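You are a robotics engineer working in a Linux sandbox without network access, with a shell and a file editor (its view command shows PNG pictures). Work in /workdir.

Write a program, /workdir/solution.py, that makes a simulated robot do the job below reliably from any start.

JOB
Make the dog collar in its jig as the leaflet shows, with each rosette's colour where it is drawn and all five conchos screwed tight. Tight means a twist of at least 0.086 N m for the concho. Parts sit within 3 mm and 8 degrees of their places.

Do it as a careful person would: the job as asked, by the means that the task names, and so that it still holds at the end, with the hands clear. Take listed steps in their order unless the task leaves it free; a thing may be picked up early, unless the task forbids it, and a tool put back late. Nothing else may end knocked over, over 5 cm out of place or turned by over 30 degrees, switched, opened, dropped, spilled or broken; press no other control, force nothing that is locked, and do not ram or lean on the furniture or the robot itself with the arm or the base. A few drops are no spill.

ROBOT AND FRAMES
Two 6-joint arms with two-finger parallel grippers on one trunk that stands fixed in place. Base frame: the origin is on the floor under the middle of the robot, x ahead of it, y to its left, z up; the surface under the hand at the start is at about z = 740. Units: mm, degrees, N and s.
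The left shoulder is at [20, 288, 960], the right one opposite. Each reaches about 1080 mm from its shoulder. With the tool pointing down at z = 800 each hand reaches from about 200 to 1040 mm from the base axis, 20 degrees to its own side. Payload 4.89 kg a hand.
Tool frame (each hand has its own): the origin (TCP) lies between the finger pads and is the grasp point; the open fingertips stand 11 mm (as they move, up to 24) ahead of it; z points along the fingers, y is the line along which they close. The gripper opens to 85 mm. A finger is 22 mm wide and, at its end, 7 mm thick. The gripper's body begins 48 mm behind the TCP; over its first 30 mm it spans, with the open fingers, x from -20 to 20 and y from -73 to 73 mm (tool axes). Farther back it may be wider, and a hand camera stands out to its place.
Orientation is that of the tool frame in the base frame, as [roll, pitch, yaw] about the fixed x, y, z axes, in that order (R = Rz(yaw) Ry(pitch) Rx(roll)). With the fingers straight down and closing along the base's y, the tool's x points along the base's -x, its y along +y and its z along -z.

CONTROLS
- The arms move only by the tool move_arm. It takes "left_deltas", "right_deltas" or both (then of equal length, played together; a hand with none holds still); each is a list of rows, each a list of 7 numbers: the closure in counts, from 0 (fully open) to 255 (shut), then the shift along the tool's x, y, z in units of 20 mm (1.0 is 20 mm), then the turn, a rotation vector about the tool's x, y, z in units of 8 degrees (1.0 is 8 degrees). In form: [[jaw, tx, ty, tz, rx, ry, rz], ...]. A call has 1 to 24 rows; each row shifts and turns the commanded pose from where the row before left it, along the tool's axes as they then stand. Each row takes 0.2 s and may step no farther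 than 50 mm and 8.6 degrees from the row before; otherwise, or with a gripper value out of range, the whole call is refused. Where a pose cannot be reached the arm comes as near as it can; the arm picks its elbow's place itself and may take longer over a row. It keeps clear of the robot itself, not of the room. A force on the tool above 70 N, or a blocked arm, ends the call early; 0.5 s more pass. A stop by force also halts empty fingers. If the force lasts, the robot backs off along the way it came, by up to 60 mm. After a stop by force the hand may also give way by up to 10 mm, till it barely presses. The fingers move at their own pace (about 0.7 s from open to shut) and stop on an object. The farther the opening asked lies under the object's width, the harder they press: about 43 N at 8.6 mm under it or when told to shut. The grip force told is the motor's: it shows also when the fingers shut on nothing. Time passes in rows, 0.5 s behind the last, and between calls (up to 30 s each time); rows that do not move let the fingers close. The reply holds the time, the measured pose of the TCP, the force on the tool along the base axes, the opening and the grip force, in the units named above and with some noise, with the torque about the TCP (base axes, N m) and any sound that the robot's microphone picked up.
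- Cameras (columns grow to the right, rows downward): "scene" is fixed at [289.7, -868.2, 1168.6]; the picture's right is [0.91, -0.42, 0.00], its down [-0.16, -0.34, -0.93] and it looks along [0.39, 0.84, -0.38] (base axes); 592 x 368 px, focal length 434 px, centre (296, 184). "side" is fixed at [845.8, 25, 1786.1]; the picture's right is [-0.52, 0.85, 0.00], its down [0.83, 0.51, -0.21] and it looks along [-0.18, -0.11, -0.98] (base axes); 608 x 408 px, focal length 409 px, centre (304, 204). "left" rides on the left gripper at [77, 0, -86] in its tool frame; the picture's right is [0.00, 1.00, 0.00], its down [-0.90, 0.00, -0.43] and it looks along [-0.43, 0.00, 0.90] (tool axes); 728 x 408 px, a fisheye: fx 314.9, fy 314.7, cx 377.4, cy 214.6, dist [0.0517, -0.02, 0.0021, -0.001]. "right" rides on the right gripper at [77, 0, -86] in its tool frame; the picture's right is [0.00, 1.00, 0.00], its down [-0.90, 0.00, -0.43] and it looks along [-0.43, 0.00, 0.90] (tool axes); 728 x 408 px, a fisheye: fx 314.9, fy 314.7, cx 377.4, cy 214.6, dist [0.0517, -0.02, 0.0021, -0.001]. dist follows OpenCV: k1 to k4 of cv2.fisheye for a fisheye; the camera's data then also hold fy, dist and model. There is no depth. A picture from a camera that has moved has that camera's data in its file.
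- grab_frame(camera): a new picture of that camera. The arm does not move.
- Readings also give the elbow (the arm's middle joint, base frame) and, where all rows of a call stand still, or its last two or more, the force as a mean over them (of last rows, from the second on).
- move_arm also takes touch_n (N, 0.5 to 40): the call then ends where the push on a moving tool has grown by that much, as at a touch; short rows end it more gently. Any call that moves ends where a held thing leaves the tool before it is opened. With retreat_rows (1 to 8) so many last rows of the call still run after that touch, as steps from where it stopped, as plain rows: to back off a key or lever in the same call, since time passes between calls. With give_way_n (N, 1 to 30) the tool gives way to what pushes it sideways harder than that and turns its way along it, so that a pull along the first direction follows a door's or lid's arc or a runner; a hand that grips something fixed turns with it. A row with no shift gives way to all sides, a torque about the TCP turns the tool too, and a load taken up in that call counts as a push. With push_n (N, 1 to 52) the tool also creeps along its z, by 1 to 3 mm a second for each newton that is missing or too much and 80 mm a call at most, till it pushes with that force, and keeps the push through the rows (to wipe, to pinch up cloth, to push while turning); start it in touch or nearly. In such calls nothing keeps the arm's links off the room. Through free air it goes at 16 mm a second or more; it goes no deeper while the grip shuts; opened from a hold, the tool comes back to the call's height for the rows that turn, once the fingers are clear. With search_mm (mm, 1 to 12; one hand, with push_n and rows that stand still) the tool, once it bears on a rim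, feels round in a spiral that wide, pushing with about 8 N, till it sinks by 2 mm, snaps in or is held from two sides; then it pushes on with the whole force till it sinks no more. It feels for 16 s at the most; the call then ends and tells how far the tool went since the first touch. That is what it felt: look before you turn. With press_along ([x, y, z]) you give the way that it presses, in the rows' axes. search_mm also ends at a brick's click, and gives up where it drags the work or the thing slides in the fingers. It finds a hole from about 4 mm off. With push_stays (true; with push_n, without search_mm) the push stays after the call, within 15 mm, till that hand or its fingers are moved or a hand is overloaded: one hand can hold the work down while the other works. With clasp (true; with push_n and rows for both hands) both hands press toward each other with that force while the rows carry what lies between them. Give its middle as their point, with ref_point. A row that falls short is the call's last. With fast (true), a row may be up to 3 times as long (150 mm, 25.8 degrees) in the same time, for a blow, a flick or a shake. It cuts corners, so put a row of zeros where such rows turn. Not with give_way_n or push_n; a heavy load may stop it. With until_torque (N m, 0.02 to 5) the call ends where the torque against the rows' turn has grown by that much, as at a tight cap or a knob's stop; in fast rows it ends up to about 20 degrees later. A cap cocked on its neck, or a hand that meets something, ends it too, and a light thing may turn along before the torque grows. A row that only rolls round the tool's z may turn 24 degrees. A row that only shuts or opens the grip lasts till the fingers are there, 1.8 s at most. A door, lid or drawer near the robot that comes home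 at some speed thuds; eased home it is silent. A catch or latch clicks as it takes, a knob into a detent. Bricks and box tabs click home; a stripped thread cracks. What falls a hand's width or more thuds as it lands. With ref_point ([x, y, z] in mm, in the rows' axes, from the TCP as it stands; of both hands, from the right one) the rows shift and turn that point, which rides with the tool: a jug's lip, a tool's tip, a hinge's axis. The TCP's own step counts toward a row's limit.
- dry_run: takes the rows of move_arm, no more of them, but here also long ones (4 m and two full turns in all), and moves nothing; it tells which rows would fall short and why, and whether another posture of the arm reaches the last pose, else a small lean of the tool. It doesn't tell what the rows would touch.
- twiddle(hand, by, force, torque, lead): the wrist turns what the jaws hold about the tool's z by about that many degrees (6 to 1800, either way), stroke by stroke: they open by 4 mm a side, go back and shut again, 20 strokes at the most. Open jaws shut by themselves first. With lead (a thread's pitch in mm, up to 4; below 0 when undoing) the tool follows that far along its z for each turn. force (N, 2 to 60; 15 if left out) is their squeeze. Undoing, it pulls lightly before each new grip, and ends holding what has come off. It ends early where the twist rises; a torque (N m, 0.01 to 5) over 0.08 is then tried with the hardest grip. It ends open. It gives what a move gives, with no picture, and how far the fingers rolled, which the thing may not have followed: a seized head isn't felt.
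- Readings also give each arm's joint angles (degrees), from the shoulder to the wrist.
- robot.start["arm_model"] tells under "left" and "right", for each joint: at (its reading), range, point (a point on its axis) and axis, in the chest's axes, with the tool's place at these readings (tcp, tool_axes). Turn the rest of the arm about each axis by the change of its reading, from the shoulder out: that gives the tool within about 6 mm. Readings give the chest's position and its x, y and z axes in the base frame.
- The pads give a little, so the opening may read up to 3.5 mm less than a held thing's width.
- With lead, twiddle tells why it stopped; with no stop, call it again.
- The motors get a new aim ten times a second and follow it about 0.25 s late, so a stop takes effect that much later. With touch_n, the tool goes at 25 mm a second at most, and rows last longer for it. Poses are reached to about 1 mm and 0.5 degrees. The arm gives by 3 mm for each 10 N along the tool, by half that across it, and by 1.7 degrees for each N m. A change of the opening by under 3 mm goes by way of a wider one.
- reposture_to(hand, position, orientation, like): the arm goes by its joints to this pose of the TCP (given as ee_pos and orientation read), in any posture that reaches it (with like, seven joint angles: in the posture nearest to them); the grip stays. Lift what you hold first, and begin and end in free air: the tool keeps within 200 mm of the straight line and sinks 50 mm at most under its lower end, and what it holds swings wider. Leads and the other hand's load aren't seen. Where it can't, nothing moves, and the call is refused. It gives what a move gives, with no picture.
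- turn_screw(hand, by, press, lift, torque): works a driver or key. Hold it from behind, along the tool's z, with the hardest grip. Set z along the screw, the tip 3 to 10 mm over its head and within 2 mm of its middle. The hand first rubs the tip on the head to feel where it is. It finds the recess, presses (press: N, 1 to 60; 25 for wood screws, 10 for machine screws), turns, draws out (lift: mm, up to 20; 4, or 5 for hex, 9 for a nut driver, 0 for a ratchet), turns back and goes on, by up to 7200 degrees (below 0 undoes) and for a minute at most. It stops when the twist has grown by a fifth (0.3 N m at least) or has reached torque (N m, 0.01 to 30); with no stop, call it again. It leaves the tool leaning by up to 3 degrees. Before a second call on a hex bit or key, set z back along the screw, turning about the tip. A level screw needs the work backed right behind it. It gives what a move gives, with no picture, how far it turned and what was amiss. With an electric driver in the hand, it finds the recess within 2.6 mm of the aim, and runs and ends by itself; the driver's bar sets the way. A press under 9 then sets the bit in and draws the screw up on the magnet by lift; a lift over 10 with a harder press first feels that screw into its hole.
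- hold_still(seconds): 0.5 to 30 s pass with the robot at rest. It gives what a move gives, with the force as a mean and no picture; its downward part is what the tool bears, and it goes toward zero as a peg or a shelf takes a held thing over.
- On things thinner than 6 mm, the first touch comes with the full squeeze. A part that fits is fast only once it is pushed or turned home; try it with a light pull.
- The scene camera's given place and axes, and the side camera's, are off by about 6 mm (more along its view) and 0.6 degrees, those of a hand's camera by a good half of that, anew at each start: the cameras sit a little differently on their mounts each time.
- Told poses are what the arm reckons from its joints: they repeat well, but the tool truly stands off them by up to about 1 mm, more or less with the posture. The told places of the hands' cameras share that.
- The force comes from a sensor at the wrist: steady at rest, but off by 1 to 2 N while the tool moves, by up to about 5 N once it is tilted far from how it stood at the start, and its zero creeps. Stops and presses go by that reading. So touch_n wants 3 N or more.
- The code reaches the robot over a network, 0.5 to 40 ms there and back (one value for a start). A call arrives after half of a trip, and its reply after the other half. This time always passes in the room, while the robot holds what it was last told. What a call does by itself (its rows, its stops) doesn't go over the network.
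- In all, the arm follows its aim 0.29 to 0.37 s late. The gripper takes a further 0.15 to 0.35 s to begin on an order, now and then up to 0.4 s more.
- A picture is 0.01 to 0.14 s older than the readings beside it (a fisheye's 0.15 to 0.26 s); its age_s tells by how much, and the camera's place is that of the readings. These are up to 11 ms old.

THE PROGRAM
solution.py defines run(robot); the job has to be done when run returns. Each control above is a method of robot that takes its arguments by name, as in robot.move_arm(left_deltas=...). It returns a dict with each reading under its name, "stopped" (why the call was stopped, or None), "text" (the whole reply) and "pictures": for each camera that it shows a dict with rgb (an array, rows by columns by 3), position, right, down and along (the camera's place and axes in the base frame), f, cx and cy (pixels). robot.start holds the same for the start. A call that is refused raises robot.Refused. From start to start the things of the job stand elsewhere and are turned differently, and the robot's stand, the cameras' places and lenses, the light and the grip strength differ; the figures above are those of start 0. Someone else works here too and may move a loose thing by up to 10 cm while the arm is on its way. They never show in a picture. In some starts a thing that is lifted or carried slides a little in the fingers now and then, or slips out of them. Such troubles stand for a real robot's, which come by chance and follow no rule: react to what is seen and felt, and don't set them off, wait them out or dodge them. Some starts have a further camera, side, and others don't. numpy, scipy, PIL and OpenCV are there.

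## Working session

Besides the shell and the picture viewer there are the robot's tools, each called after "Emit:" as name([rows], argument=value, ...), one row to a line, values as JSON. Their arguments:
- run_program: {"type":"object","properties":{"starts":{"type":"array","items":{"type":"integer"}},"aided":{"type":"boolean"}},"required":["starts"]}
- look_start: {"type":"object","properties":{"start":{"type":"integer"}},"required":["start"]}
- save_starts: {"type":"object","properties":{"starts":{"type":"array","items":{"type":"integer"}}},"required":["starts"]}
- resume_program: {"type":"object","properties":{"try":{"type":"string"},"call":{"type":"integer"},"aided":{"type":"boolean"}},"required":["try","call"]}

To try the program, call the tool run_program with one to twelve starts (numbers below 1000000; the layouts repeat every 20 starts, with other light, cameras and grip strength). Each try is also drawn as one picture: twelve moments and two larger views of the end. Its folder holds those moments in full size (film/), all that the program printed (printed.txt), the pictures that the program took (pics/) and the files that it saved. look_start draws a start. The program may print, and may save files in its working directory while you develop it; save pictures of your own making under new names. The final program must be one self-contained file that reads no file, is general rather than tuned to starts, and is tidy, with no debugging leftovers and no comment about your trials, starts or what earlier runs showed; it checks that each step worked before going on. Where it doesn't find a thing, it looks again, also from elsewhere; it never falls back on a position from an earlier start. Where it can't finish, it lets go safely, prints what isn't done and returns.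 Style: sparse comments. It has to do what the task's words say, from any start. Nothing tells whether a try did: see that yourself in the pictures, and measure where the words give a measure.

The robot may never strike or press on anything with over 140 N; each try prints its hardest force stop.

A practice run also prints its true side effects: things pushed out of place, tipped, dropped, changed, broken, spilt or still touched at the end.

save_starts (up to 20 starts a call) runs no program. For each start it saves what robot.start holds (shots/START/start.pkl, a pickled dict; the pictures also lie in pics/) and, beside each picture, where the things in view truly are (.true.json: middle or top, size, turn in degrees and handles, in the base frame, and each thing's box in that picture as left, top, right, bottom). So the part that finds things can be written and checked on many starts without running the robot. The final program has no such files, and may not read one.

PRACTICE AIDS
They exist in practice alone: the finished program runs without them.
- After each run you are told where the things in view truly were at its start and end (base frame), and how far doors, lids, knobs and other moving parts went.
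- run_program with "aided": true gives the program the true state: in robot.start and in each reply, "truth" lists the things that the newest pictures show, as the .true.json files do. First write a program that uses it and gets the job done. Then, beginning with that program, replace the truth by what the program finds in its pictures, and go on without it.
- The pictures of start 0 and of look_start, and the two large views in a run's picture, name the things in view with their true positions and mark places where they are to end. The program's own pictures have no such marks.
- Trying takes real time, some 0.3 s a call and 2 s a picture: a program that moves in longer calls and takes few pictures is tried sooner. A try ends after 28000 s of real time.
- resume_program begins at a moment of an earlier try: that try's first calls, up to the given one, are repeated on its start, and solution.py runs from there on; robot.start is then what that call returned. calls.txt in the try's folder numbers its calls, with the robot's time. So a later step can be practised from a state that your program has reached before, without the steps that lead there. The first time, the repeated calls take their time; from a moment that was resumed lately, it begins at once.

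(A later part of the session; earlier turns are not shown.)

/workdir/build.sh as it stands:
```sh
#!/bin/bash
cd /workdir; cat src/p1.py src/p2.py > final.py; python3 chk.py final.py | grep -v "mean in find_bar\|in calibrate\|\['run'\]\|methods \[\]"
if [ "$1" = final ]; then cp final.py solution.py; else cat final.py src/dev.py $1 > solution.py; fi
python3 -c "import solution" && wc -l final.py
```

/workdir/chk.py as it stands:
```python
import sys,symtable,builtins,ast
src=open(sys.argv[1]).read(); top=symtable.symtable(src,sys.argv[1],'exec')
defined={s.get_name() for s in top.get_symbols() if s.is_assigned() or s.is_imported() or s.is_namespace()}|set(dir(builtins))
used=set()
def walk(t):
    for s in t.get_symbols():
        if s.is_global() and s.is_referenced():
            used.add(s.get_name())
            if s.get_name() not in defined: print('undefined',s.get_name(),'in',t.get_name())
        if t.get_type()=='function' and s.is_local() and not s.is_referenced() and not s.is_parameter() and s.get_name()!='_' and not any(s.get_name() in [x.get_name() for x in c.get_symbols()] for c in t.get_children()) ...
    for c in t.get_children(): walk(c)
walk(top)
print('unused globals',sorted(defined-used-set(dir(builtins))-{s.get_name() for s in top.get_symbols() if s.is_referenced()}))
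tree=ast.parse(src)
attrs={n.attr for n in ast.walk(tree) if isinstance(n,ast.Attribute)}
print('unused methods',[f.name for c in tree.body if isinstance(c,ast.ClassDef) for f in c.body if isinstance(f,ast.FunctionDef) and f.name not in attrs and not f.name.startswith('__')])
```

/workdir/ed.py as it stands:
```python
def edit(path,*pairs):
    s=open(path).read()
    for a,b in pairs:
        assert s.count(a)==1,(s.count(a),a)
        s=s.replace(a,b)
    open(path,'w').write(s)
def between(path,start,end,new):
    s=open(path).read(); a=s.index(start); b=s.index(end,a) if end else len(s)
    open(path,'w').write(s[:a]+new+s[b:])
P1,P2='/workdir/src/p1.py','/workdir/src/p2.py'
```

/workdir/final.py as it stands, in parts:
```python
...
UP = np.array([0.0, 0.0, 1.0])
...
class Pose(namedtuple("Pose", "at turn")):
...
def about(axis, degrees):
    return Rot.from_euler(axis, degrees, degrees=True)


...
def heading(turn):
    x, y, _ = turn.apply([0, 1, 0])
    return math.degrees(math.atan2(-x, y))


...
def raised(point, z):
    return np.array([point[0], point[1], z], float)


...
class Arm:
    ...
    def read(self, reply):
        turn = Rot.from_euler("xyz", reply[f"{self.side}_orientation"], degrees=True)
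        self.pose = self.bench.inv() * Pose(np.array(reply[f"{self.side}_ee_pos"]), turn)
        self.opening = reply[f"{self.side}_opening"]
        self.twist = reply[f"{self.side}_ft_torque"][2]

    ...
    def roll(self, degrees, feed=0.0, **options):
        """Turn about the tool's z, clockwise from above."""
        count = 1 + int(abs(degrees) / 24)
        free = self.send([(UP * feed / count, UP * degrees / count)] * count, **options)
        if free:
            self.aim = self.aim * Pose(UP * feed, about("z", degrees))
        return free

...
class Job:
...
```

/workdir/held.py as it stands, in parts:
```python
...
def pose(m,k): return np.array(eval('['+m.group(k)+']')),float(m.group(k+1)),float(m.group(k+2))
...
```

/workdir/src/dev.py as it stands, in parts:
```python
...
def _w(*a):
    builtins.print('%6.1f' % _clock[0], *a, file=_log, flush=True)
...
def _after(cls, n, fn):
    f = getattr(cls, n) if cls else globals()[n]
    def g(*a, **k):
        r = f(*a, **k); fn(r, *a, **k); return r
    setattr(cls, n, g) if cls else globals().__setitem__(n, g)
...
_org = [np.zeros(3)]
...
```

```bash
cd /workdir; sed -n '421,$p' src/p2.py
```

```text
    view = arm.look_down_on((0, y))
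    post = find_post(view, np.array([0, y, POST_TOP]), 5)
    if post is None or not shows_rosette(view, part, colour, Pose(raised(post, part.seat + part.thick), LEVEL)):
        return False
    arm.travel(raised(post, CLEAR_Z), down())
    clear = arm.lower(POST_TOP + 2 + fingertip(0))
    arm.rise(15)
    return clear


def place_concho(arm, hold, y):
    """Set the held concho on the thread of a post, and return the post's top."""
    view, post = sight_post(arm, y)
    base = (arm.pose * hold).at
    stone = find_stone(view, base + STONE_Z * UP, 10)
    if stone and apart(stone.at, base) > 2.6:
        raise Trouble("the concho has shifted in the fingers")
    thread(arm, arm.pose.inv() * Pose(base, LEVEL), Pose(post, LEVEL), 6, 1.6)
    return post


def screw_on(arm, post, least_turn):
    """Run the concho down its thread in strokes, then tighten it."""
    grip, turned = raised(post, THREAD_Z + fingertip(CONCHO.width)), 0.0
    arm.set_jaws(30)
    arm.move(Pose(grip + 3 * UP, down(heading(arm.pose.turn))), step=10)
    for _ in range(12):
        arm.roll(heading(arm.aim.turn) - STROKE)
        arm.move(Pose(grip, down(STROKE)))
        arm.set_jaws(17.5)
        if arm.opening < 19:
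            raise Trouble("there is no concho on the post")
        free = arm.roll(2 * STROKE, 0.5, until_torque=0.07)
        turned += STROKE - heading(arm.pose.turn)
        arm.set_jaws(30)
        if not free and turned > least_turn and tighten(arm, grip):
            return
    raise Trouble("the concho does not get tight")


def concho_on_post(arm, post):
    return find_stone(arm.look_aslant(post), raised(post, CONCHO.seat + STONE_Z + 1), 4) is not None


def tighten(arm, grip):
    """Turn on in small steps with the full grip, watching the twist."""
    arm.roll(heading(arm.aim.turn) - 40)
    arm.move(Pose(grip, down(40)), step=5)
    idle = []
    for _ in range(3):
        arm.rest()
        idle.append(arm.twist)
    arm.set_jaws(0)
    twists, best = [0.0], 0.0
    while best < 2 * TIGHT and len(twists) < 15:
        arm.roll(5)
        twists.append(arm.twist - np.mean(idle))
        best = max(best, np.mean(twists[-2:]))
    arm.set_jaws(30)
    return best > 1.45 * TIGHT


def right_concho(arm, view, concho, spot):
    """Bring a concho that is not upright to a free spot, and a step nearer to upright."""
    yaw, reach = -90 * arm.sign, fingertip(CONCHO.width)
    if tilt(concho.turn) > 135:
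        base = Pose(concho.at - CONCHO.thick / 2 * UP, LEVEL)
        hold = pick_up(arm, CONCHO._replace(grip=2.2), base, *concho_grip(view, base.at, 0))
        set_down(arm, spot - down(yaw).apply(hold.at * [1, 0, 0]), yaw)
        grip = Pose(spot + 6.5 * UP, down(yaw, 35)).along(z=-reach)
        arm.move(Pose(grip.at + 15 * UP, grip.turn))
        arm.lower(grip.at[2] - 3, 1.0)
        arm.rise(0.5)
        hold = close_on(arm, CONCHO, Pose(spot + 6.5 * UP, LEVEL))
        leans = (35, -55)
    else:
        toward = wrap(downhill(concho.turn) + 180, 360)
        backward = abs(toward) > 120
        grip_yaw, leans = (wrap(toward + 180, 360), (0, 33)) if backward else (toward, (0, -50))
        rim = concho.along(z=RIM_Z - CONCHO.thick / 2).at
        shift = 0 if tilt(concho.turn) > 75 else 7 * (-1 if backward else 1)
        hold = pick_up(arm, CONCHO._replace(grip=2), Pose(rim - 7 * UP, LEVEL), grip_yaw, shift)
        hold = Pose(hold.at - 7 * UP, hold.turn)
        arm.travel(*Pose(spot + 30 * UP, down(yaw)).along(*-hold.at))
    arm.move(*(Pose(spot + 24 * UP, down(yaw, lean)).along(*-hold.at) for lean in np.linspace(*leans, 13)))
    arm.lower(arm.aim.at[2] - 22, 1.0)
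    arm.release()
    arm.rise(25, 10)


def concho_grip(view, base, choice):
    widest = 30 if base[0] > BOARD_X[1] + 20 else 90
    return free_grips(view, base, base[2], CONCHO.width, span(widest, 15), span(8, 4))[choice]


# ---------------------------------------------------------------- the job

class Job:
    def __init__(self, robot):
        self.left, self.right = Arm(robot, "left"), Arm(robot, "right")
        self.arm = self.left
        self.leads, self.pegs, self.threaded = [], [], None
        self.mounted = {colour: [] for colour in (*HUES, "silver")}
        self.steps = [("measuring with the left hand", self.measure, self.left),
                      ("measuring with the right hand", self.measure, self.right)]
        self.steps += [(f"the {part.name}", self.add_strip, part) for part in (FACE, INLAY)]
        self.steps += [(f"{part.name} {k + 1} ({colour})", self.add_rosette, part, colour, POSTS[k])
                       for part in (LARGE, SMALL) for k, colour in enumerate(PATTERN[part])]
        self.steps += [(f"concho {k + 1}", self.add_concho) for k in range(len(POSTS))]

    def use(self, side):
        """The arm on that side of the middle; the other one makes way."""
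        self.arm, other = (self.left, self.right) if side >= 0 else (self.right, self.left)
        other.park()
        return self.arm

    def measure(self, arm, attempt):
        self.use(arm.sign)
        if arm is self.right and not attempt:
            arm.rebase(arm.bench.inv() * self.left.bench)
        else:
            arm.rebase(arm.bench.inv() * Pose(np.array([AHEAD, 0.0, TABLE - MAT_Z]), LEVEL))
            find_jig(arm, 130 + 12 * attempt)
        feel_height(arm)
        calibrate(arm)
        arm.rebase(measure_posts(arm, 0, search=12))

    def add_strip(self, part, attempt):
        arm = self.use(1)
        if attempt in (2, 5):
            before = arm.bench
            try:
                find_jig(arm, 130)
            except Trouble:
                arm.rebase(arm.bench.inv() * before)
            self.right.rebase(before.inv() * arm.bench)
        lay_strip(arm, part)

    def survey(self, spot, stations):
        """Leads from views over both halves of the bench, the best of each place."""
        leads = []
        for side in (self.arm.sign, -self.arm.sign):
            arm = self.use(side)
            for x, y in stations:
                view = arm.look_down_on((x, side * y), height=185)
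                leads += [lead for lead in spot(view) if not self.is_known(view, lead)]
        self.leads = []
        for lead in sorted(leads, key=lambda lead: -lead.score):
            if all(apart(lead.at, other.at) > 18 or other.colour != lead.colour for other in self.leads):
                self.leads.append(lead)

    def is_known(self, view, lead):
        """Whether a lead is only a part that is in the collar already, or an empty peg."""
        at = view.onto(lead.at, (lead.part.seat + lead.part.thick) * UP)
        return (any(apart(at, (0, y)) < 10 for y in self.mounted[lead.colour])
                or lead.part is CONCHO and any(apart(lead.at, peg) < 10 for peg in self.pegs))

    def candidates(self, part, colour, spot, rounds):
        """Leads of a kind, surveying again and farther afield whenever they run out."""
        def urgency(lead):
            in_the_way = on_jig(lead.at, 10) or between_rests(lead.at)
            return in_the_way, lead.score > 0.75, lead.at[1] * self.arm.sign >= 0, lead.score

        for stations in (None, *rounds):
            if stations:
                self.survey(spot, stations)
            while leads := [lead for lead in self.leads if (lead.part, lead.colour) == (part, colour)]:
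                best = max(leads, key=urgency)
                self.leads = [lead for lead in self.leads if lead is not best]
                yield self.use(best.at[1]), best.at

    def add_rosette(self, part, colour, y, attempt):
        if not (attempt and rosette_seated(self.arm, part, colour, y)):
            hold = self.fetch_rosette(part, colour, attempt)
            place_rosette(self.arm, colour, hold, y)
            if not rosette_seated(self.arm, part, colour, y):
                raise Trouble(f"the {part.name} is not on its post")
        self.mounted[colour].append(y)

    def fetch_rosette(self, part, colour, attempt):
        rounds = (NEAR_STATIONS, FAR_STATIONS) if attempt else (PEG_STATIONS, NEAR_STATIONS, FAR_STATIONS)
        for arm, lead in self.candidates(part, colour, spot_rosettes, rounds):
            for _ in range(3):
                arm.set_jaws(part.width + 10)
                views = [arm.look_down_on(lead), arm.look_aslant(lead)]
                rosette = locate_rosette(views, part, colour, lead)
                if not rosette or any(apart(rosette.at, (0, y)) < 3 for y in self.mounted[colour]):
                    break
                if abs(rosette.at[2] - part.thick / 2 - PEG_Z) < 2.5 and tilt(rosette.turn) < 6:
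                    self.pegs.append(rosette.at)
                if hold := pick_rosette(arm, views[0], part, rosette, attempt // 2):
                    return hold
                lead = put_aside(arm)
        raise Trouble(f"no {colour} {part.name} was found")

    def add_concho(self, attempt):
        if self.threaded and concho_on_post(self.arm, self.threaded[1]):
            y, post = self.threaded
            screw_on(self.arm, post, 0)
        else:
            self.threaded = None
            hold = self.fetch_concho(attempt)
            y = max((y for y in POSTS if y not in self.mounted["silver"]), key=lambda y: y * self.arm.sign)
            post = place_concho(self.arm, hold, y)
            self.threaded = (y, post)
            screw_on(self.arm, post, SEATING_TURN)
        if not concho_on_post(self.arm, post):
            raise Trouble("the concho is not on its post")
        self.mounted["silver"].append(y)
        self.threaded = None

    def fetch_concho(self, attempt):
        for arm, lead in self.candidates(CONCHO, "silver", spot_conchos, (NEAR_STATIONS, FAR_STATIONS)):
            for _ in range(5):
                arm.set_jaws(CONCHO.width + 10)
                above = -120 * arm.sign if lead[0] > BOARD_X[1] - 10 else 0
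                views = [arm.look_down_on(lead, above), arm.look_aslant(lead, -50 * arm.sign),
                         arm.look_aslant(lead, 25 * arm.sign)]
                concho = fit_concho(views, lead)
                if not concho or any(apart(concho.at, (0, y)) < 18 for y in self.mounted["silver"]):
                    break
                if tilt(concho.turn) > 1:
                    spot = self.free_spot()
                    right_concho(arm, views[0], concho, spot)
                else:
                    bottom = concho.at[2] - CONCHO.thick / 2
                    base = raised(concho.at, ground(concho.at) if abs(bottom - ground(concho.at)) < 4 else bottom)
                    hold = pick_up(arm, CONCHO, Pose(base, LEVEL), *concho_grip(views[0], base, attempt // 2))
                    if tilt(arm.pose.turn) > 177:
                        return hold
                    spot = put_aside(arm)
                lead = spot + STONE_Z * UP
        raise Trouble("no loose concho was found")

    def free_spot(self):
        spots = [np.array([x, y * self.arm.sign, 0.0]) for x in (95, 145) for y in (190, 140)]
        return max(spots, key=lambda spot: min([70] + [apart(spot, lead.at) for lead in self.leads]))

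    def clear_hand(self):
        if self.arm.holds():
            put_aside(self.arm)
        self.arm.let_go()

    def work(self):
        while self.steps:
            name, step, *arguments = self.steps[0]
            for attempt in range(8):
                try:
                    step(*arguments, attempt)
                    break
                except Trouble as trouble:
                    print(f"{name}: {trouble}")
                    with suppress(Trouble):
                        self.clear_hand()
                    self.leads = []
            else:
                return
            self.steps.pop(0)


def run(robot):
    job = Job(robot)
    try:
        job.work()
    except robot.Refused as refusal:
        print(f"The robot refused a call: {refusal}")
    for finish in (job.clear_hand, job.arm.park):
        with suppress(Trouble, robot.Refused):
            finish()
    print("Not done: " + ", ".join(step[0] for step in job.steps) if job.steps else "The collar is made.")
```

```bash
cd /workdir; cat f_exp.py; cat src/dev.py; ls runs | tail -30; cat lv.sh
```

```text
def _faults(spy):
    def work(self):
        S = self.steps
        keep = S[:4] + [S[4 + 2], S[4 + 4], S[9 + 2], S[9 + 3], S[4 + 3]]
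        order = S[:4] + [S[4 + 2], S[4 + 3], S[4 + 4], S[9 + 2], S[9 + 3], S[9 + 4]] + S[-3:]
        self.mounted['silver'] = [-112.0, -56.0]
        self.steps = order
        _work(self)
    _work = Job.work; Job.work = work
    def probe(tag, arm):
        if not _on[0]: return
        r = spy.r.grab_frame(camera=arm.side); T = r['truth']; out = []
        for t in (T['things'] if isinstance(T, dict) else T):
            if 'centre' in t and np.linalg.norm((np.array(t['centre']) - _org[0] - arm.pose.at)[:2]) < 12 and t['name'][:5] in ('small', 'large', 'conch'):
                out.append('%s z%.1f y%.0f t%.0f' % (t['name'][0], t['centre'][2] - _org[0][2], t.get('yaw', 0), t.get('tilt', 0)))
        _w('PROBE', tag, 'h%.0f z%.1f tw%.2f' % (heading(arm.pose.turn), arm.pose.at[2], arm.twist), out)
    _after(Arm, 'roll', lambda r, a, d, *b, **k: (k or d == 5) and probe('roll %s' % r, a))
    so = screw_on
    def screw(*a):
        _on[0] = True
        try: return so(*a)
        finally: _on[0] = False
    globals()['screw_on'] = screw
_on = [False]


# ======== dev wrapper
import sys, pickle, builtins, traceback, functools
np.set_printoptions(precision=1, suppress=True, linewidth=200)
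_log = None; _rec = []; _clock = [0.0]; _notes = []
def _w(*a):
    builtins.print('%6.1f' % _clock[0], *a, file=_log, flush=True)
def print(*a):
    _w('PRINT', *a); _notes.append('%d %s' % (_clock[0], ' '.join(map(str, a))))
def _s(x):
    if isinstance(x, Pose):
        t = x.turn if x.turn.apply(UP)[2] > -0.2 else x.turn * down().inv()
        return 'P(%s h%.2f t%.1f)' % (np.round(np.array(x.at, float), 2).tolist(), heading(t), tilt(t))
    if isinstance(x, Part): return x.name
    if isinstance(x, Spot): return 'Spot(%s w%.1f)' % (x.at, x.width)
    if isinstance(x, View): return 'V%d' % x.n
    if isinstance(x, Arm): return x.side
    if isinstance(x, Lead): return 'L(%s %.2f %s)' % (x.at[:2].round().tolist(), x.score, x.part.name[0] + x.colour[0])
    if isinstance(x, (list, tuple)): return '[' + ' '.join(map(_s, x[:14])) + ']'
    if isinstance(x, float): return '%.2f' % x
    if isinstance(x, Rot): return 'R'
    if callable(x) or isinstance(x, Job): return '.'
    return str(x)
def _trace(f, name=None, pre=False):
    @functools.wraps(f)
    def g(*a, **k):
        if pre: _w('>', name or f.__name__, _s(a))
        r = f(*a, **k)
        _w(name or f.__name__, _s(a), '->', _s(r)); return r
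    return g
for _n in 'find_bar fit_strip fit_held_strip find_post find_post_row locate_rosette rosette_seated pick_rosette put_aside return_strip fit_concho measure_posts pick_up thread tighten concho_on_post right_concho place_concho'.split():
    globals()[_n] = _trace(globals()[_n])
for _n in 'measure add_strip add_rosette add_concho'.split():
    setattr(Job, _n, _trace(getattr(Job, _n), pre=True))
def _after(cls, n, fn):
    f = getattr(cls, n) if cls else globals()[n]
    def g(*a, **k):
        r = f(*a, **k); fn(r, *a, **k); return r
    setattr(cls, n, g) if cls else globals().__setitem__(n, g)
def _look(v, arm):
    v.n = len(_rec)
    _rec.append(dict(side=arm.side, bench=(arm.bench.at, arm.bench.turn.as_quat()), pose=(arm.pose.at, arm.pose.turn.as_quat()), opening=arm.opening, mount=arm.mount, grey=arm.grey, t=_clock[0], pic=_pic[0], by=[f.name for f in traceback.extract_stack()[-6:-2]]))
_after(Arm, 'look', _look)
_after(Job, 'survey', lambda r, j, *a: _w('leads', _s(j.leads)))
_after(Arm, 'lower', lambda r, a, z, *b, **k: _w('  lower', r, '%.1f' % z, _s(a.pose), a.opening))
_after(Arm, 'settle', lambda r, a, p, *b: _w('  settle', a.pose.at - p.at, '%.2f' % (heading(a.pose.turn) - heading(p.turn))))
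_after(Arm, 'feel_for_hole', lambda r, a: (_w('  SEARCH', _s(a.pose)), _notes.append('%d search' % _clock[0])))
_after(Arm, 'roll', lambda r, a, d, *b, **k: (k or d == 5) and _w('  roll', r, '%.0f' % heading(a.pose.turn), a.twist, a.opening))
_after(None, 'calibrate', lambda r, a: _w('mount', np.round(a.mount, 2).tolist(), _s(a.bench)))
_after(None, 'close_on', lambda r, a, *b: _w('  closed', a.opening))
_pic = [None]; _known = {}
def _truth(T):
    out = []
    for t in (T['things'] if isinstance(T, dict) else T):
        if 'centre' not in t: continue
        c = np.array(t['centre']); old = _known.setdefault(t['name'], [])
        k = min(range(len(old)), key=lambda i: np.linalg.norm(old[i][0] - c), default=None)
        if k is not None and np.linalg.norm(old[k][0] - c) < 9:
            o = old[k]
            if np.linalg.norm(o[0] - c) < 1.5 and (abs(o[1] - t.get('yaw', 0)) < 3 or t['name'] == 'concho') and abs(o[2] - t.get('tilt', 0)) < 3: continue
            del old[k]
        old.append((c, t.get('yaw', 0), t.get('tilt', 0)))
        out.append('%s%s y%d t%d' % (t['name'][:5], (c - _org[0]).round().astype(int).tolist(), t.get('yaw', 0), t.get('tilt', 0)))
    if out: _w('TRUTH', ' '.join(out).replace(', ', ','))
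_org = [np.zeros(3)]
class _Spy:
    def __init__(s, r): s.r = r; s.start = r.start; s.Refused = r.Refused; s.n = 0
    def __getattr__(s, name):
        def g(**k):
            r = getattr(s.r, name)(**k); s.n += 1
            _clock[0] = r.get('clock', _clock[0])
            if name == 'grab_frame':
                p = dict(r['pictures'][k['camera']]); p['rgb'] = cv2.imencode('.jpg', p['rgb'], [cv2.IMWRITE_JPEG_QUALITY, 97, cv2.IMWRITE_JPEG_SAMPLING_FACTOR, cv2.IMWRITE_JPEG_SAMPLING_FACTOR_444])[1]; _pic[0] = p
            if r.get('truth') and name == 'grab_frame': _truth(r['truth'])
            extra = [l[:230] for l in r.get('text', '').split('\n') if not l.startswith(('left', 'right', 'chest', 'clock')) and 'as much as was asked' not in l and 'torque grew' not in l]
            if extra and name != 'grab_frame': _w('    TEXT', s.n, extra)
            if name == 'move_arm' and 'left the tool' in str(r['stopped']):
                side = 'left' if 'left_deltas' in k else 'right'
                _w('SLIP', len(k[side + '_deltas']), np.array(r[side + '_ee_pos']) - _org[0], r[side + '_opening'], [f.name for f in traceback.extract_stack()[-9:-1] if f.name != 'g'])
            return r
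        return g
_run = run
def run(robot):
    global _log
    _log = open('log.txt', 'w')
    T = robot.start.get('truth') or []
    for t in (T['things'] if isinstance(T, dict) else T):
        if t['name'] == 'face strap': _org[0] = np.array(t['centre']) - [85, 0, 12]
    try:
        spy = _Spy(robot); _faults(spy); _run(spy)
    except Exception:
        _notes.append(traceback.format_exc()[-700:]); _w(traceback.format_exc())
    pickle.dump(_rec, open('rec.pkl', 'wb'))
    builtins.print(' | '.join(_notes)[-900:])
def _faults(spy): pass
_fr = fit_rosette
def fit_rosette(views, part, colour, pose, stiffness=0.0):
    r = _fr(views, part, colour, pose, stiffness)
    if stiffness: _w('fit_rosette', _s([views, part, colour, pose, stiffness]), '->', _s(r))
    return r
_after(Arm, 'drag', lambda r, a, s: _w('  DRAG', s, _s(a.pose)))
_after(Arm, 'reaches', lambda r, a, p: r or _w('  NOREACH', _s(p)))
020_start4
020_start5
020_start6
020_start7
021_start1
022_start1
023_start1
024_start1
025_start2
026_start1
026_start10
026_start11
026_start3
026_start7
026_start8
026_start9
027_start200
027_start201
027_start202
027_start203
027_start204
027_start205
027_start206
027_start207
027_start208
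027_start209
027_start210
027_start217
028_start1
028_start10
#!/bin/bash
# run from to [grep-pattern]
awk -v a=$2 -v b=$3 '$1>=a && $1<=b' runs/$1/log.txt | grep -E "${4:-.}" | sed -E 's/\[V/V/; s/\] ->/ ->/; s/  +/ /g; s/ h-?0.00 t0.0//g; s/ rosette//g; s/(\.[0-9])[0-9]/\1/g' | cut -c1-${5:-190}
```

```bash
cd /workdir; for d in runs/028*; do echo $d; ls $d | head -20; grep -h PROBE $d/printed.txt | cut -c1-220 | head -70; done
```

```text
runs/028_start1
calls.txt
film
film.png
log.txt
pics
printed.txt
rec.pkl
solution.py
runs/028_start10
calls.txt
film
film.png
log.txt
pics
printed.txt
rec.pkl
solution.py
```

```bash
cd /workdir; for d in runs/028*; do echo $d; grep -h "PROBE\|place_concho" $d/log.txt | cut -c1-150 | sed "s/'//g"| head -64; done
```

```text
runs/028_start1
 559.0 place_concho [right P([0.07, 0.0, 26.7] h-0.10 t0.1) 0.00] -> [ 0.3 -0.4 33.2]
 567.2 PROBE roll True h-115 z54.1 tw-0.02 [l z23.0 y-88 t0, s z26.0 y-88 t0]
 575.7 PROBE roll True h-115 z53.7 tw0.00 [l z23.0 y-88 t0, s z27.0 y-88 t0]
 585.0 PROBE roll True h-115 z52.3 tw-0.01 [l z23.0 y-88 t0, s z27.0 y-88 t0]
 593.5 PROBE roll True h-115 z52.4 tw-0.03 [l z23.0 y-88 t0, s z27.0 y-88 t0]
 601.5 PROBE roll False h-34 z52.3 tw-0.08 [l z23.0 y-88 t0, s z26.0 y-88 t0]
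 610.1 PROBE roll True h35 z54.6 tw0.08 [l z23.0 y-89 t0, s z26.0 y-89 t0]
 610.9 PROBE roll True h31 z54.6 tw0.11 [l z23.0 y-89 t0, s z26.0 y-89 t0]
 611.8 PROBE roll True h26 z54.6 tw0.14 [l z23.0 y-89 t0, s z26.0 y-89 t0]
 612.6 PROBE roll True h21 z54.8 tw0.14 [l z23.0 y-89 t1, s z27.0 y-89 t1]
 613.5 PROBE roll True h16 z54.6 tw0.12 [l z23.0 y-89 t0, s z26.0 y-89 t0]
 614.3 PROBE roll True h10 z54.6 tw0.09 [l z23.0 y-89 t0, s z26.0 y-89 t0]
 615.2 PROBE roll True h5 z54.6 tw0.04 [l z23.0 y-89 t0, s z26.0 y-89 t0]
 616.0 PROBE roll True h0 z54.6 tw0.00 [l z23.0 y-89 t0, s z26.0 y-89 t0]
 616.9 PROBE roll True h-5 z54.6 tw-0.03 [l z23.0 y-89 t0, s z26.0 y-89 t0]
 617.8 PROBE roll True h-9 z54.6 tw0.19 [l z23.0 y-89 t0, s z26.0 y-89 t0]
 618.6 PROBE roll True h-14 z54.6 tw0.19 [l z23.0 y-89 t0, s z26.0 y-89 t0]
 654.1 place_concho [right P([0.16, 0.0, 24.6] h0.20 t0.1) 56.00] -> [ 0.8 55.4 33.2]
 662.6 PROBE roll True h-115 z53.1 tw0.00 [l z24.0 y-89 t1, s z27.0 y-89 t1, c z35.0 y60 t1]
 671.0 PROBE roll True h-116 z52.8 tw0.00 [l z23.0 y-89 t1, s z27.0 y-89 t1, c z34.0 y-172 t1]
 680.1 PROBE roll True h-115 z52.5 tw0.01 [l z24.0 y-89 t1, s z27.0 y-96 t1, c z34.0 y-47 t1]
 689.0 PROBE roll True h-115 z52.4 tw0.01 [l z23.0 y-89 t0, s z27.0 y-123 t0, c z33.0 y87 t1]
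 697.1 PROBE roll False h-43 z52.0 tw-0.11 [l z23.0 y-89 t0, s z26.0 y-129 t0, c z33.0 y-67 t0]
 705.6 PROBE roll True h35 z54.4 tw0.12 [l z23.0 y-89 t0, s z26.0 y-129 t0, c z33.0 y-71 t0]
 706.5 PROBE roll True h31 z54.4 tw0.13 [l z23.0 y-89 t0, s z26.0 y-129 t0, c z33.0 y-76 t0]
 707.3 PROBE roll True h26 z54.4 tw0.16 [l z23.0 y-89 t0, s z26.0 y-129 t0, c z33.0 y-81 t0]
 708.2 PROBE roll True h21 z54.5 tw0.22 [l z23.0 y-89 t0, s z26.0 y-129 t0, c z33.0 y-85 t0]
 772.6 place_concho [left P([0.6, -0.0, 25.2] h-0.12 t0.2) 112.00] -> [  0.9 111.4  33.2]
 780.5 PROBE roll True h-115 z54.6 tw0.04 [l z23.0 y-88 t0, s z26.0 y-88 t0, c z34.0 y-162 t0]
 789.1 PROBE roll True h-115 z53.9 tw0.04 [l z23.0 y-88 t0, s z26.0 y-88 t0, c z34.0 y-32 t0]
 798.8 PROBE roll True h-115 z54.4 tw0.00 [l z23.0 y-88 t0, s z26.0 y-88 t0, c z33.0 y97 t0]
 807.6 PROBE roll True h-115 z53.2 tw0.03 [l z23.0 y-88 t0, s z26.0 y-88 t0, c z33.0 y-136 t0]
 816.9 PROBE roll False h-30 z52.9 tw-0.03 [l z23.0 y-88 t0, s z26.0 y-88 t0, c z33.0 y83 t0]
 825.3 PROBE roll True h35 z54.6 tw0.10 [l z23.0 y-88 t0, s z26.0 y-88 t0, c z33.0 y78 t0]
 826.1 PROBE roll True h30 z54.6 tw0.09 [l z23.0 y-88 t0, s z26.0 y-88 t0, c z33.0 y73 t0]
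 827.0 PROBE roll True h25 z54.6 tw0.08 [l z23.0 y-88 t0, s z26.0 y-88 t0, c z33.0 y68 t0]
 827.8 PROBE roll True h20 z54.6 tw0.14 [l z23.0 y-88 t0, s z26.0 y-88 t0, c z33.0 y63 t0]
 828.7 PROBE roll True h15 z54.5 tw0.13 [l z23.0 y-88 t0, s z26.0 y-88 t0, c z33.0 y61 t0]
 829.5 PROBE roll True h10 z54.5 tw0.09 [l z23.0 y-88 t0, s z26.0 y-88 t0, c z33.0 y60 t0]
 830.4 PROBE roll True h5 z54.5 tw0.07 [l z23.0 y-88 t0, s z26.0 y-88 t0, c z33.0 y60 t0]
 831.2 PROBE roll True h0 z54.5 tw0.04 [l z23.0 y-88 t0, s z26.0 y-88 t0, c z33.0 y60 t0]
 832.0 PROBE roll True h-5 z54.6 tw0.02 [l z23.0 y-88 t0, s z26.0 y-88 t0, c z33.0 y60 t0]
 832.9 PROBE roll True h-10 z54.5 tw0.15 [l z23.0 y-88 t0, s z26.0 y-88 t0, c z33.0 y58 t0]
 833.8 PROBE roll True h-15 z54.5 tw0.22 [l z23.0 y-88 t0, s z26.0 y-88 t0, c z33.0 y54 t0]
runs/028_start10
 599.2 place_concho [right P([0.56, -0.0, 24.9] h0.03 t0.0) 0.00] -> [ 0.5  0.4 33.2]
 608.4 PROBE roll True h-115 z53.3 tw0.02 [l z23.0 y-98 t0, s z27.0 y-92 t0, c z34.0 y-173 t0]
 617.3 PROBE roll True h-115 z53.0 tw0.03 [l z23.0 y-98 t0, s z27.0 y-92 t0, c z34.0 y-46 t0]
 626.7 PROBE roll True h-115 z52.6 tw0.01 [l z23.0 y-98 t0, s z27.0 y-92 t0, c z34.0 y88 t0]
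 635.8 PROBE roll True h-115 z52.1 tw0.02 [l z23.0 y-99 t0, s z26.0 y-103 t0, c z33.0 y-137 t0]
 644.4 PROBE roll False h-31 z51.9 tw-0.03 [l z23.0 y-99 t0, s z26.0 y-105 t0, c z33.0 y80 t0]
 653.3 PROBE roll True h36 z54.2 tw0.06 [l z23.0 y-99 t0, s z26.0 y-105 t0, c z33.0 y75 t0]
 654.2 PROBE roll True h30 z54.2 tw0.10 [l z23.0 y-99 t0, s z26.0 y-105 t0, c z33.0 y70 t0]
 655.1 PROBE roll True h26 z54.1 tw0.11 [l z23.0 y-99 t0, s z26.0 y-105 t0, c z33.0 y65 t0]
 656.0 PROBE roll True h21 z54.1 tw0.15 [l z23.0 y-99 t0, s z26.0 y-106 t0, c z33.0 y60 t0]
 656.9 PROBE roll True h16 z54.2 tw0.16 [l z23.0 y-99 t0, s z26.0 y-106 t0, c z33.0 y55 t0]
 657.8 PROBE roll True h10 z54.2 tw0.13 [l z23.0 y-99 t0, s z26.0 y-106 t0, c z33.0 y54 t0]
 658.7 PROBE roll True h6 z54.2 tw0.10 [l z23.0 y-99 t0, s z26.0 y-106 t0, c z33.0 y54 t0]
 659.7 PROBE roll True h0 z54.3 tw0.06 [l z23.0 y-99 t0, s z26.0 y-106 t0, c z33.0 y54 t0]
 660.6 PROBE roll True h-5 z54.3 tw0.01 [l z23.0 y-99 t0, s z26.0 y-106 t0, c z33.0 y54 t0]
 661.5 PROBE roll True h-10 z54.3 tw-0.03 [l z23.0 y-99 t0, s z26.0 y-106 t0, c z33.0 y54 t0]
 662.4 PROBE roll True h-14 z54.3 tw0.16 [l z23.0 y-99 t0, s z26.0 y-106 t0, c z33.0 y54 t0]
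 663.3 PROBE roll True h-19 z54.3 tw0.18 [l z23.0 y-99 t0, s z26.0 y-106 t0, c z33.0 y50 t0]
 664.2 PROBE roll True h-24 z54.3 tw0.26 [l z23.0 y-99 t0, s z26.0 y-106 t0, c z33.0 y45 t0]
 705.4 place_concho [right P([0.12, -0.0, 25.5] h0.03 t0.3) 56.00] -> [ 0.5 56.3 33.2]
 714.2 PROBE roll True h-115 z53.5 tw0.01 [l z23.0 y-92 t0, s z26.0 y-92 t0]
 723.9 PROBE roll True h-115 z53.1 tw0.01 [l z23.0 y-92 t0, s z26.0 y-92 t0]
 732.7 PROBE roll True h-115 z52.8 tw0.03 [l z23.0 y-92 t0, s z26.0 y-92 t0]
 742.6 PROBE roll True h-115 z52.1 tw0.03 [l z23.0 y-92 t0, s z26.0 y-95 t0]
 751.5 PROBE roll True h-115 z52.0 tw0.03 [l z23.0 y-92 t0, s z26.0 y-117 t0]
 760.5 PROBE roll False h-64 z51.7 tw-0.05 [l z23.0 y-92 t0, s z26.0 y-132 t0]
 769.6 PROBE roll True h36 z54.9 tw0.04 [l z23.0 y-92 t0, s z26.0 y-132 t0]
 770.5 PROBE roll True h31 z54.9 tw0.01 [l z23.0 y-92 t0, s z26.0 y-132 t0]
 771.4 PROBE roll True h26 z54.9 tw-0.05 [l z23.0 y-92 t0, s z26.0 y-132 t0]
 772.3 PROBE roll True h22 z54.8 tw0.13 [l z23.0 y-92 t0, s z26.0 y-132 t0]
 773.2 PROBE roll True h17 z54.8 tw0.12 [l z23.0 y-92 t0, s z26.0 y-132 t0]
 774.1 PROBE roll True h12 z54.8 tw0.18 [l z23.0 y-92 t0, s z26.0 y-132 t0]
 775.0 PROBE roll True h7 z54.8 tw0.19 [l z23.0 y-92 t0, s z26.0 y-132 t0]
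 775.9 PROBE roll True h1 z54.8 tw0.23 [l z23.0 y-92 t0, s z26.0 y-132 t0]
 826.0 place_concho [right P([0.42, 0.0, 25.2] h0.03 t0.1) 112.00] -> [  0.9 112.1  33.2]
 834.9 PROBE roll True h-115 z53.4 tw0.03 [l z23.0 y-97 t1, s z27.0 y-92 t1, c z35.0 y-74 t1]
 843.7 PROBE roll True h-115 z52.5 tw0.04 [l z23.0 y-97 t0, s z27.0 y-92 t0, c z34.0 y52 t0]
 852.7 PROBE roll True h-115 z52.8 tw0.04 [l z23.0 y-97 t0, s z26.0 y-92 t0, c z33.0 y178 t0]
 861.9 PROBE roll True h-115 z51.9 tw0.03 [l z23.0 y-97 t0, s z26.0 y-97 t0, c z33.0 y-47 t0]
 871.3 PROBE roll False h-35 z51.8 tw-0.05 [l z23.0 y-97 t0, s z26.0 y-100 t0, c z33.0 y165 t0]
 880.2 PROBE roll True h36 z55.1 tw0.09 [l z23.0 y-97 t0, s z26.0 y-100 t0, c z33.0 y160 t0]
 881.1 PROBE roll True h31 z55.1 tw0.12 [l z23.0 y-97 t0, s z26.0 y-100 t0, c z33.0 y155 t0]
 882.0 PROBE roll True h26 z55.1 tw0.16 [l z23.0 y-97 t0, s z26.0 y-100 t0, c z33.0 y150 t0]
 883.0 PROBE roll True h21 z55.0 tw0.16 [l z23.0 y-97 t0, s z26.0 y-100 t0, c z33.0 y145 t0]
 883.9 PROBE roll True h16 z55.0 tw0.19 [l z23.0 y-97 t0, s z26.0 y-100 t0, c z33.0 y142 t0]
 884.8 PROBE roll True h11 z55.0 tw0.14 [l z23.0 y-97 t0, s z26.0 y-100 t0, c z33.0 y142 t0]
 885.7 PROBE roll True h6 z55.0 tw0.10 [l z23.0 y-97 t0, s z26.0 y-100 t0, c z33.0 y142 t0]
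 886.6 PROBE roll True h0 z55.0 tw0.08 [l z23.0 y-97 t0, s z26.0 y-100 t0, c z33.0 y142 t0]
 887.5 PROBE roll True h-5 z55.0 tw0.04 [l z23.0 y-97 t0, s z26.0 y-100 t0, c z33.0 y142 t0]
 888.4 PROBE roll True h-10 z55.1 tw0.00 [l z23.0 y-97 t0, s z26.0 y-100 t0, c z33.0 y142 t0]
 889.3 PROBE roll True h-14 z55.1 tw0.07 [l z23.0 y-97 t0, s z26.0 y-100 t0, c z33.0 y142 t0]
 890.2 PROBE roll True h-19 z55.1 tw0.23 [l z23.0 y-97 t0, s z26.0 y-100 t0, c z33.0 y140 t0]
 891.1 PROBE roll True h-24 z55.0 tw0.25 [l z23.0 y-97 t0, s z26.0 y-100 t0, c z33.0 y136 t0]
```

```bash
cd /workdir; cat > f_exp.py <<'EOF'


def _faults(spy):
    def work(self):
        S = self.steps
        order = S[:4] + [S[4 + 2], S[4 + 3], S[9 + 2], S[9 + 3]] + S[-2:]
        self.mounted['silver'] = [-112.0, -56.0, 112.0]
        self.steps = order
        _work(self)
    _work = Job.work; Job.work = work
    def probe(tag, arm, y=None):
        r = spy.r.grab_frame(camera=arm.side); T = r['truth']; out = []
        for t in (T['things'] if isinstance(T, dict) else T):
            if 'centre' in t and np.linalg.norm((np.array(t['centre']) - _org[0] - arm.pose.at)[:2]) < 12 and t['name'][:5] in ('small', 'large', 'conch'):
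                out.append('%s z%.1f y%.0f t%.0f' % (t['name'][0], t['centre'][2] - _org[0][2], t.get('yaw', 0), t.get('tilt', 0)))
        _w('PROBE', tag, 'h%.0f z%.1f tw%.2f' % (heading(arm.pose.turn), arm.pose.at[2], arm.twist), out)
    _after(Arm, 'roll', lambda r, a, d, *b, **k: k and _on[0] and probe('roll %s' % r, a))
    _after(Arm, 'send', lambda r, a, s, **k: _on[0] and _w('ZZ', len(s), a.pose.at, a.aim.at, a.opening))
    _after(Arm, 'settle', lambda r, a, *b: probe('settle', a))
    _after(Arm, 'lower', lambda r, a, *b, **k: a.load and probe('lower', a))
    _after(Arm, 'release', lambda r, a, *b: probe('release', a))
    _after(None, 'close_on', lambda r, a, *b: probe('picked', a))
    so = screw_on
    def screw(*a):
        _on[0] = True
        try: return so(*a)
        finally: _on[0] = False
    globals()['screw_on'] = screw
_on = [False]
EOF
./build.sh f_exp.py
```

```text
unused local profiles in fit_strip
unused local widened in find_post_row
1275 final.py
```

Emit:
run_program(starts=[10], aided=true)

```text
start 10: the program ran to its end; ended at 785 s after 605 calls; force stops 0; side effects: none; picture: runs/029_start10/film.png
truly, at the start (base frame, mm): face strap middle [570.0, 55.0, 764.0], turned -90.0 degrees; inlay strip middle [630.0, 55.0, 763.0], turned -90.0 degrees; large rosette middle [600.0, 385.0, 763.0], turned -90.0 degrees; large rosette middle [525.0, -205.0, 763.0], turned -90.0 degrees; large rosette middle [455.0, 385.0, 763.0], turned -90.0 degrees; large rosette middle [525.0, -275.0, 763.0], turned -90.0 degrees; large rosette middle [525.0, 315.0, 763.0], turned -90.0 degrees; small rosette middle [455.0, -205.0, 762.0], turned -90.0 degrees; small rosette middle [455.0, 315.0, 762.0], turned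 -90.0 degrees; small rosette middle [600.0, -275.0, 762.0], turned -90.0 degrees; small rosette middle [525.0, 385.0, 762.0], turned -90.0 degrees; small rosette middle [455.0, -275.0, 762.0], turned -90.0 degrees; concho middle [691.0, 110.0, 745.0], turned -70.0 degrees; concho middle [364.0, -46.0, 745.0], turned 153.0 degrees; concho middle [708.0, 258.0, 745.0], turned 101.0 degrees; concho middle [679.0, -357.0, 745.0], turned 56.0 degrees
truly, at the end (base frame, mm): face strap middle [486.0, 55.0, 770.0], turned -90.0 degrees; inlay strip middle [485.0, 55.0, 772.0], turned -90.0 degrees; large rosette middle [600.0, 385.0, 763.0], turned -90.0 degrees; large rosette middle [525.0, -205.0, 763.0], turned -90.0 degrees; large rosette middle [485.0, 56.0, 775.0], turned -88.0 degrees; large rosette middle [485.0, 111.0, 775.0], turned -92.0 degrees; large rosette middle [525.0, 315.0, 763.0], turned -90.0 degrees; small rosette middle [455.0, -205.0, 762.0], turned -90.0 degrees; small rosette middle [486.0, 112.0, 778.0], turned -86.0 degrees; small rosette middle [484.0, 55.0, 778.0], turned -97.0 degrees; small rosette middle [525.0, 385.0, 762.0], turned -90.0 degrees; small rosette middle [455.0, -275.0, 762.0], turned -90.0 degrees; concho middle [691.0, 110.0, 745.0], turned -70.0 degrees; concho middle [364.0, -46.0, 745.0], turned 153.0 degrees; concho middle [485.0, 112.0, 785.0], turned 86.0 degrees; concho middle [485.0, 56.0, 785.0], turned 41.0 degrees
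784 The collar is made.
```

```bash
cd /workdir; grep -h "PROBE\|place_concho\|ZZ" runs/029_start10/log.txt | cut -c1-130 | sed "s/'//g; s/  */ /g" | awk '!/ZZ/ || n++<48' | head -100
```

```text
 155.7 PROBE picked h-90 z53.6 tw0.01 []
 167.0 PROBE settle h-90 z57.7 tw0.02 []
 170.3 PROBE lower h-90 z41.5 tw0.00 []
 171.6 PROBE release h-90 z41.5 tw0.01 []
 198.2 PROBE picked h-90 z53.8 tw0.01 []
 214.1 PROBE settle h-90 z56.7 tw0.01 []
 216.1 PROBE lower h-90 z51.4 tw0.01 []
 218.6 PROBE lower h-90 z45.1 tw0.02 []
 219.9 PROBE release h-90 z45.2 tw0.01 []
 266.0 PROBE picked h-15 z51.6 tw0.00 [l z33.0 y-90 t0]
 274.2 PROBE settle h-15 z56.3 tw0.03 [l z38.0 y-90 t1]
 276.7 PROBE lower h-15 z44.9 tw0.03 [l z27.0 y-90 t1]
 278.4 PROBE release h-15 z44.9 tw0.02 [l z23.0 y-88 t0]
 309.3 PROBE picked h15 z50.9 tw0.02 [l z33.0 y-90 t1]
 319.6 PROBE settle h15 z55.6 tw0.02 [l z37.0 y-91 t1]
 322.1 PROBE lower h15 z44.9 tw0.04 [l z26.0 y-91 t1]
 323.4 PROBE release h15 z44.9 tw0.02 [l z23.0 y-92 t0]
 350.0 PROBE picked h-15 z52.9 tw0.01 [s z33.0 y-90 t1]
 362.0 PROBE settle h-15 z57.7 tw0.01 [l z23.0 y-88 t0, s z37.0 y-90 t1]
 363.9 PROBE lower h-15 z49.9 tw0.02 [l z23.0 y-88 t0, s z30.0 y-90 t1]
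 365.2 PROBE release h-15 z49.9 tw0.01 [l z23.0 y-88 t0, s z26.0 y-86 t0]
 395.8 PROBE picked h-15 z53.2 tw-0.01 [s z33.0 y-90 t1]
 409.5 PROBE settle h-15 z57.7 tw0.01 [l z23.0 y-92 t0, s z39.0 y-82 t3]
 411.4 PROBE lower h-15 z49.6 tw0.02 [l z23.0 y-92 t0, s z31.0 y-82 t3]
 413.1 PROBE release h-15 z49.6 tw0.01 [l z23.0 y-92 t0, s z26.0 y-85 t0]
 579.1 PROBE picked h-0 z35.8 tw0.03 [c z14.0 y101 t0]
 597.0 PROBE settle h-0 z62.0 tw0.01 [l z23.0 y-92 t0, s z26.0 y-85 t0, c z40.0 y101 t0]
 598.9 PROBE lower h-0 z56.7 tw0.01 [l z23.0 y-92 t0, s z26.0 y-85 t0, c z35.0 y102 t0]
 600.2 PROBE release h-0 z56.6 tw0.01 [l z23.0 y-92 t0, s z26.0 y-85 t0, c z35.0 y102 t0]
 600.2 place_concho [left P([0.92, 0.0, 26.3] h-0.35 t0.2) 56.00] -> [ 0. 56.2 33.2]
 601.7 ZZ 1 [ 1. 55.5 56.7] [ 1.1 55.6 56.7] 29.7
 602.6 ZZ 1 [ 0. 56. 57.4] [ 1.1 55.6 56.7] 29.7
 604.3 ZZ 5 [ 0.2 56.4 57.3] [ 0. 56.2 57.5] 29.7
 605.2 ZZ 1 [ 0. 56.3 54.4] [ 0. 56.2 57.5] 29.7
 606.6 ZZ 1 [-0.4 56.2 54.3] [ 0. 56.2 54.5] 21.3
 609.3 ZZ 10 [-0.4 56.8 53.7] [ 0. 56.2 54.5] 21.3
 609.3 PROBE roll True h-115 z53.7 tw0.06 [l z23.0 y-92 t0, s z26.0 y-85 t0, c z34.0 y-131 t0]
 610.6 ZZ 1 [-0.4 56.8 53.7] [-0. 56.2 54. ] 29.7
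 613.2 ZZ 10 [-0.5 56.9 53.7] [-0. 56.2 54. ] 29.7
 614.1 ZZ 1 [-0.5 56.8 53.7] [-0. 56.2 54. ] 29.7
 615.4 ZZ 1 [-0.4 56.8 53.7] [ 0. 56.2 54.5] 20.4
 618.4 ZZ 10 [-0.3 57. 53.2] [ 0. 56.2 54.5] 20.4
 618.4 PROBE roll True h-115 z53.2 tw0.04 [l z23.0 y-92 t0, s z26.0 y-85 t0, c z34.0 y-2 t0]
 619.7 ZZ 1 [-0.3 57. 53.3] [-0. 56.2 54. ] 30.0
 622.4 ZZ 10 [-0.1 56.6 52.7] [-0. 56.2 54. ] 30.0
 623.2 ZZ 1 [-0.1 56.9 53.6] [-0. 56.2 54. ] 30.0
 624.5 ZZ 1 [-0.1 57. 53.6] [ 0. 56.2 54.5] 20.7
 628.4 ZZ 10 [-0.1 56.5 53.1] [ 0. 56.2 54.5] 20.4
 628.4 PROBE roll True h-115 z53.1 tw0.04 [l z23.0 y-92 t0, s z26.0 y-85 t0, c z33.0 y132 t0]
 629.7 ZZ 1 [ 0. 56.5 52. ] [-0. 56.2 54. ] 30.0
 632.3 ZZ 10 [ 0. 56.5 52. ] [-0. 56.2 54. ] 30.0
 633.2 ZZ 1 [-0.2 56.5 52.9] [-0. 56.2 54. ] 30.0
 634.4 ZZ 1 [-0.2 56.5 53. ] [ 0. 56.2 54.5] 20.7
 638.7 ZZ 10 [-0.3 56.9 52.5] [ 0. 56.2 54.5] 20.4
 638.7 PROBE roll True h-115 z52.5 tw0.02 [l z23.0 y-92 t0, s z26.0 y-85 t0, c z33.0 y-92 t0]
 640.0 ZZ 1 [-0.3 56.7 51.4] [-0. 56.2 54. ] 30.0
 642.7 ZZ 10 [-0.2 56.8 51.6] [-0. 56.2 54. ] 30.0
 643.5 ZZ 1 [-0.1 56.7 52.8] [-0. 56.2 54. ] 30.0
 644.8 ZZ 1 [-0.2 56.7 52.9] [ 0. 56.2 54.5] 20.4
 647.4 ZZ 10 [ 0.1 56.5 52.3] [ 0.1 56.5 52.3] 20.4
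 647.4 PROBE roll False h-38 z52.3 tw-0.06 [l z23.0 y-92 t0, s z26.0 y-85 t0, c z33.0 y119 t0]
 648.7 ZZ 1 [ 0.1 56.5 52.3] [ 0.1 56.5 52.3] 30.0
 650.1 ZZ 4 [ 0. 56.5 52.3] [ 0.1 56.5 52.3] 30.0
 651.0 ZZ 1 [-0.1 56.8 54.2] [ 0.1 56.5 52.3] 30.0
 655.6 ZZ 1 [ 0. 56.8 54.2] [ 0. 56.2 54.5] 21.6
 656.4 ZZ 1 [-0.1 56.8 54.2] [ 0. 56.2 54.5] 21.6
 657.3 ZZ 1 [-0.1 56.8 54.2] [ 0. 56.2 54.5] 21.6
 658.2 ZZ 1 [-0.2 56.8 54.2] [ 0. 56.2 54.5] 21.6
 659.1 ZZ 1 [-0.3 56.8 54.2] [ 0. 56.2 54.5] 21.6
 659.9 ZZ 1 [-0.3 56.8 54.2] [ 0. 56.2 54.5] 21.6
 660.8 ZZ 1 [-0.2 56.8 54.2] [ 0. 56.2 54.5] 21.6
 661.7 ZZ 1 [-0.2 56.8 54.2] [ 0. 56.2 54.5] 22.1
 662.5 ZZ 1 [-0.2 56.8 54.2] [ 0. 56.2 54.5] 22.1
 663.4 ZZ 1 [-0.2 56.8 54.2] [ 0. 56.2 54.5] 21.6
 664.2 ZZ 1 [-0.2 56.8 54.2] [ 0. 56.2 54.5] 21.6
 665.1 ZZ 1 [-0.2 56.8 54.2] [ 0. 56.2 54.5] 20.7
 666.0 ZZ 1 [-0.2 56.8 54.2] [ 0. 56.2 54.5] 20.4
 666.8 ZZ 1 [-0.2 56.8 54.2] [ 0. 56.2 54.5] 20.4
 667.7 ZZ 1 [-0.2 56.8 54.2] [ 0. 56.2 54.5] 20.7
 668.9 ZZ 1 [-0.2 56.8 54.2] [ 0. 56.2 54.5] 30.0
 701.1 PROBE picked h-0 z36.2 tw0.00 [c z15.0 y57 t0]
 711.4 PROBE settle h0 z61.9 tw0.01 [l z23.0 y-88 t0, s z26.0 y-87 t0, c z41.0 y57 t0]
 713.5 PROBE lower h-0 z56.1 tw0.00 [l z23.0 y-88 t0, s z26.0 y-86 t0, c z35.0 y58 t0]
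 715.0 PROBE release h-0 z56.1 tw0.02 [l z23.0 y-88 t0, s z26.0 y-86 t0, c z35.0 y58 t0]
 715.0 place_concho [right P([-0.05, 0.0, 25.9] h-0.23 t0.1) 0.00] -> [ 0.2 0.9 33.2]
 716.5 ZZ 1 [ 0. 1. 56.1] [ 0. 1. 56.1] 44.5
 718.0 ZZ 1 [-0.1 1. 57.2] [ 0. 1. 56.1] 30.5
 719.6 ZZ 5 [ 0. 1.1 57.3] [ 0.2 0.9 57.5] 30.5
 724.4 PROBE roll True h-115 z53.5 tw0.04 [l z23.0 y-88 t0, s z26.0 y-86 t0, c z34.0 y-173 t0]
 733.0 PROBE roll True h-115 z53.1 tw0.03 [l z23.0 y-88 t0, s z26.0 y-86 t0, c z34.0 y-43 t0]
 742.1 PROBE roll True h-115 z52.7 tw0.04 [l z23.0 y-88 t0, s z26.0 y-86 t0, c z33.0 y87 t0]
 752.0 PROBE roll True h-115 z52.3 tw0.04 [l z23.0 y-88 t0, s z26.0 y-87 t0, c z33.0 y-138 t0]
 760.6 PROBE roll False h-46 z52.0 tw-0.06 [l z23.0 y-88 t0, s z26.0 y-96 t0, c z33.0 y66 t0]
 778.7 PROBE release h0 z75.1 tw0.02 [l z23.0 y-88 t0, s z26.0 y-97 t0, c z33.0 y41 t0]
```

```bash
cd /workdir; python3 - <<'EOF'
from ed import *
edit(P2, ('''            self.aim = self.aim * Pose(UP * feed, about("z", degrees))
''', '''            self.aim = Pose(raised(self.aim.at, self.pose.at[2]), self.aim.turn * about("z", degrees))
'''))
EOF
python3 - <<'EOF'
import re
s=open('/workdir/f_exp.py').read()
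s=s.replace("""    _after(Arm, 'settle', lambda r, a, *b: probe('settle', a))
    _after(Arm, 'lower', lambda r, a, *b, **k: a.load and probe('lower', a))
    _after(None, 'close_on', lambda r, a, *b: probe('picked', a))
""","")
s=s.replace("""    _after(Arm, 'settle', lambda r, a, *b: probe('settle', a))
""","").replace("""    _after(Arm, 'lower', lambda r, a, *b, **k: a.load and probe('lower', a))
""","").replace("""    _after(None, 'close_on', lambda r, a, *b: probe('picked', a))
""","")
open('/workdir/f_exp.py','w').write(s)
EOF
./build.sh f_exp.py
```

```text
unused local profiles in fit_strip
unused local widened in find_post_row
1275 final.py
```

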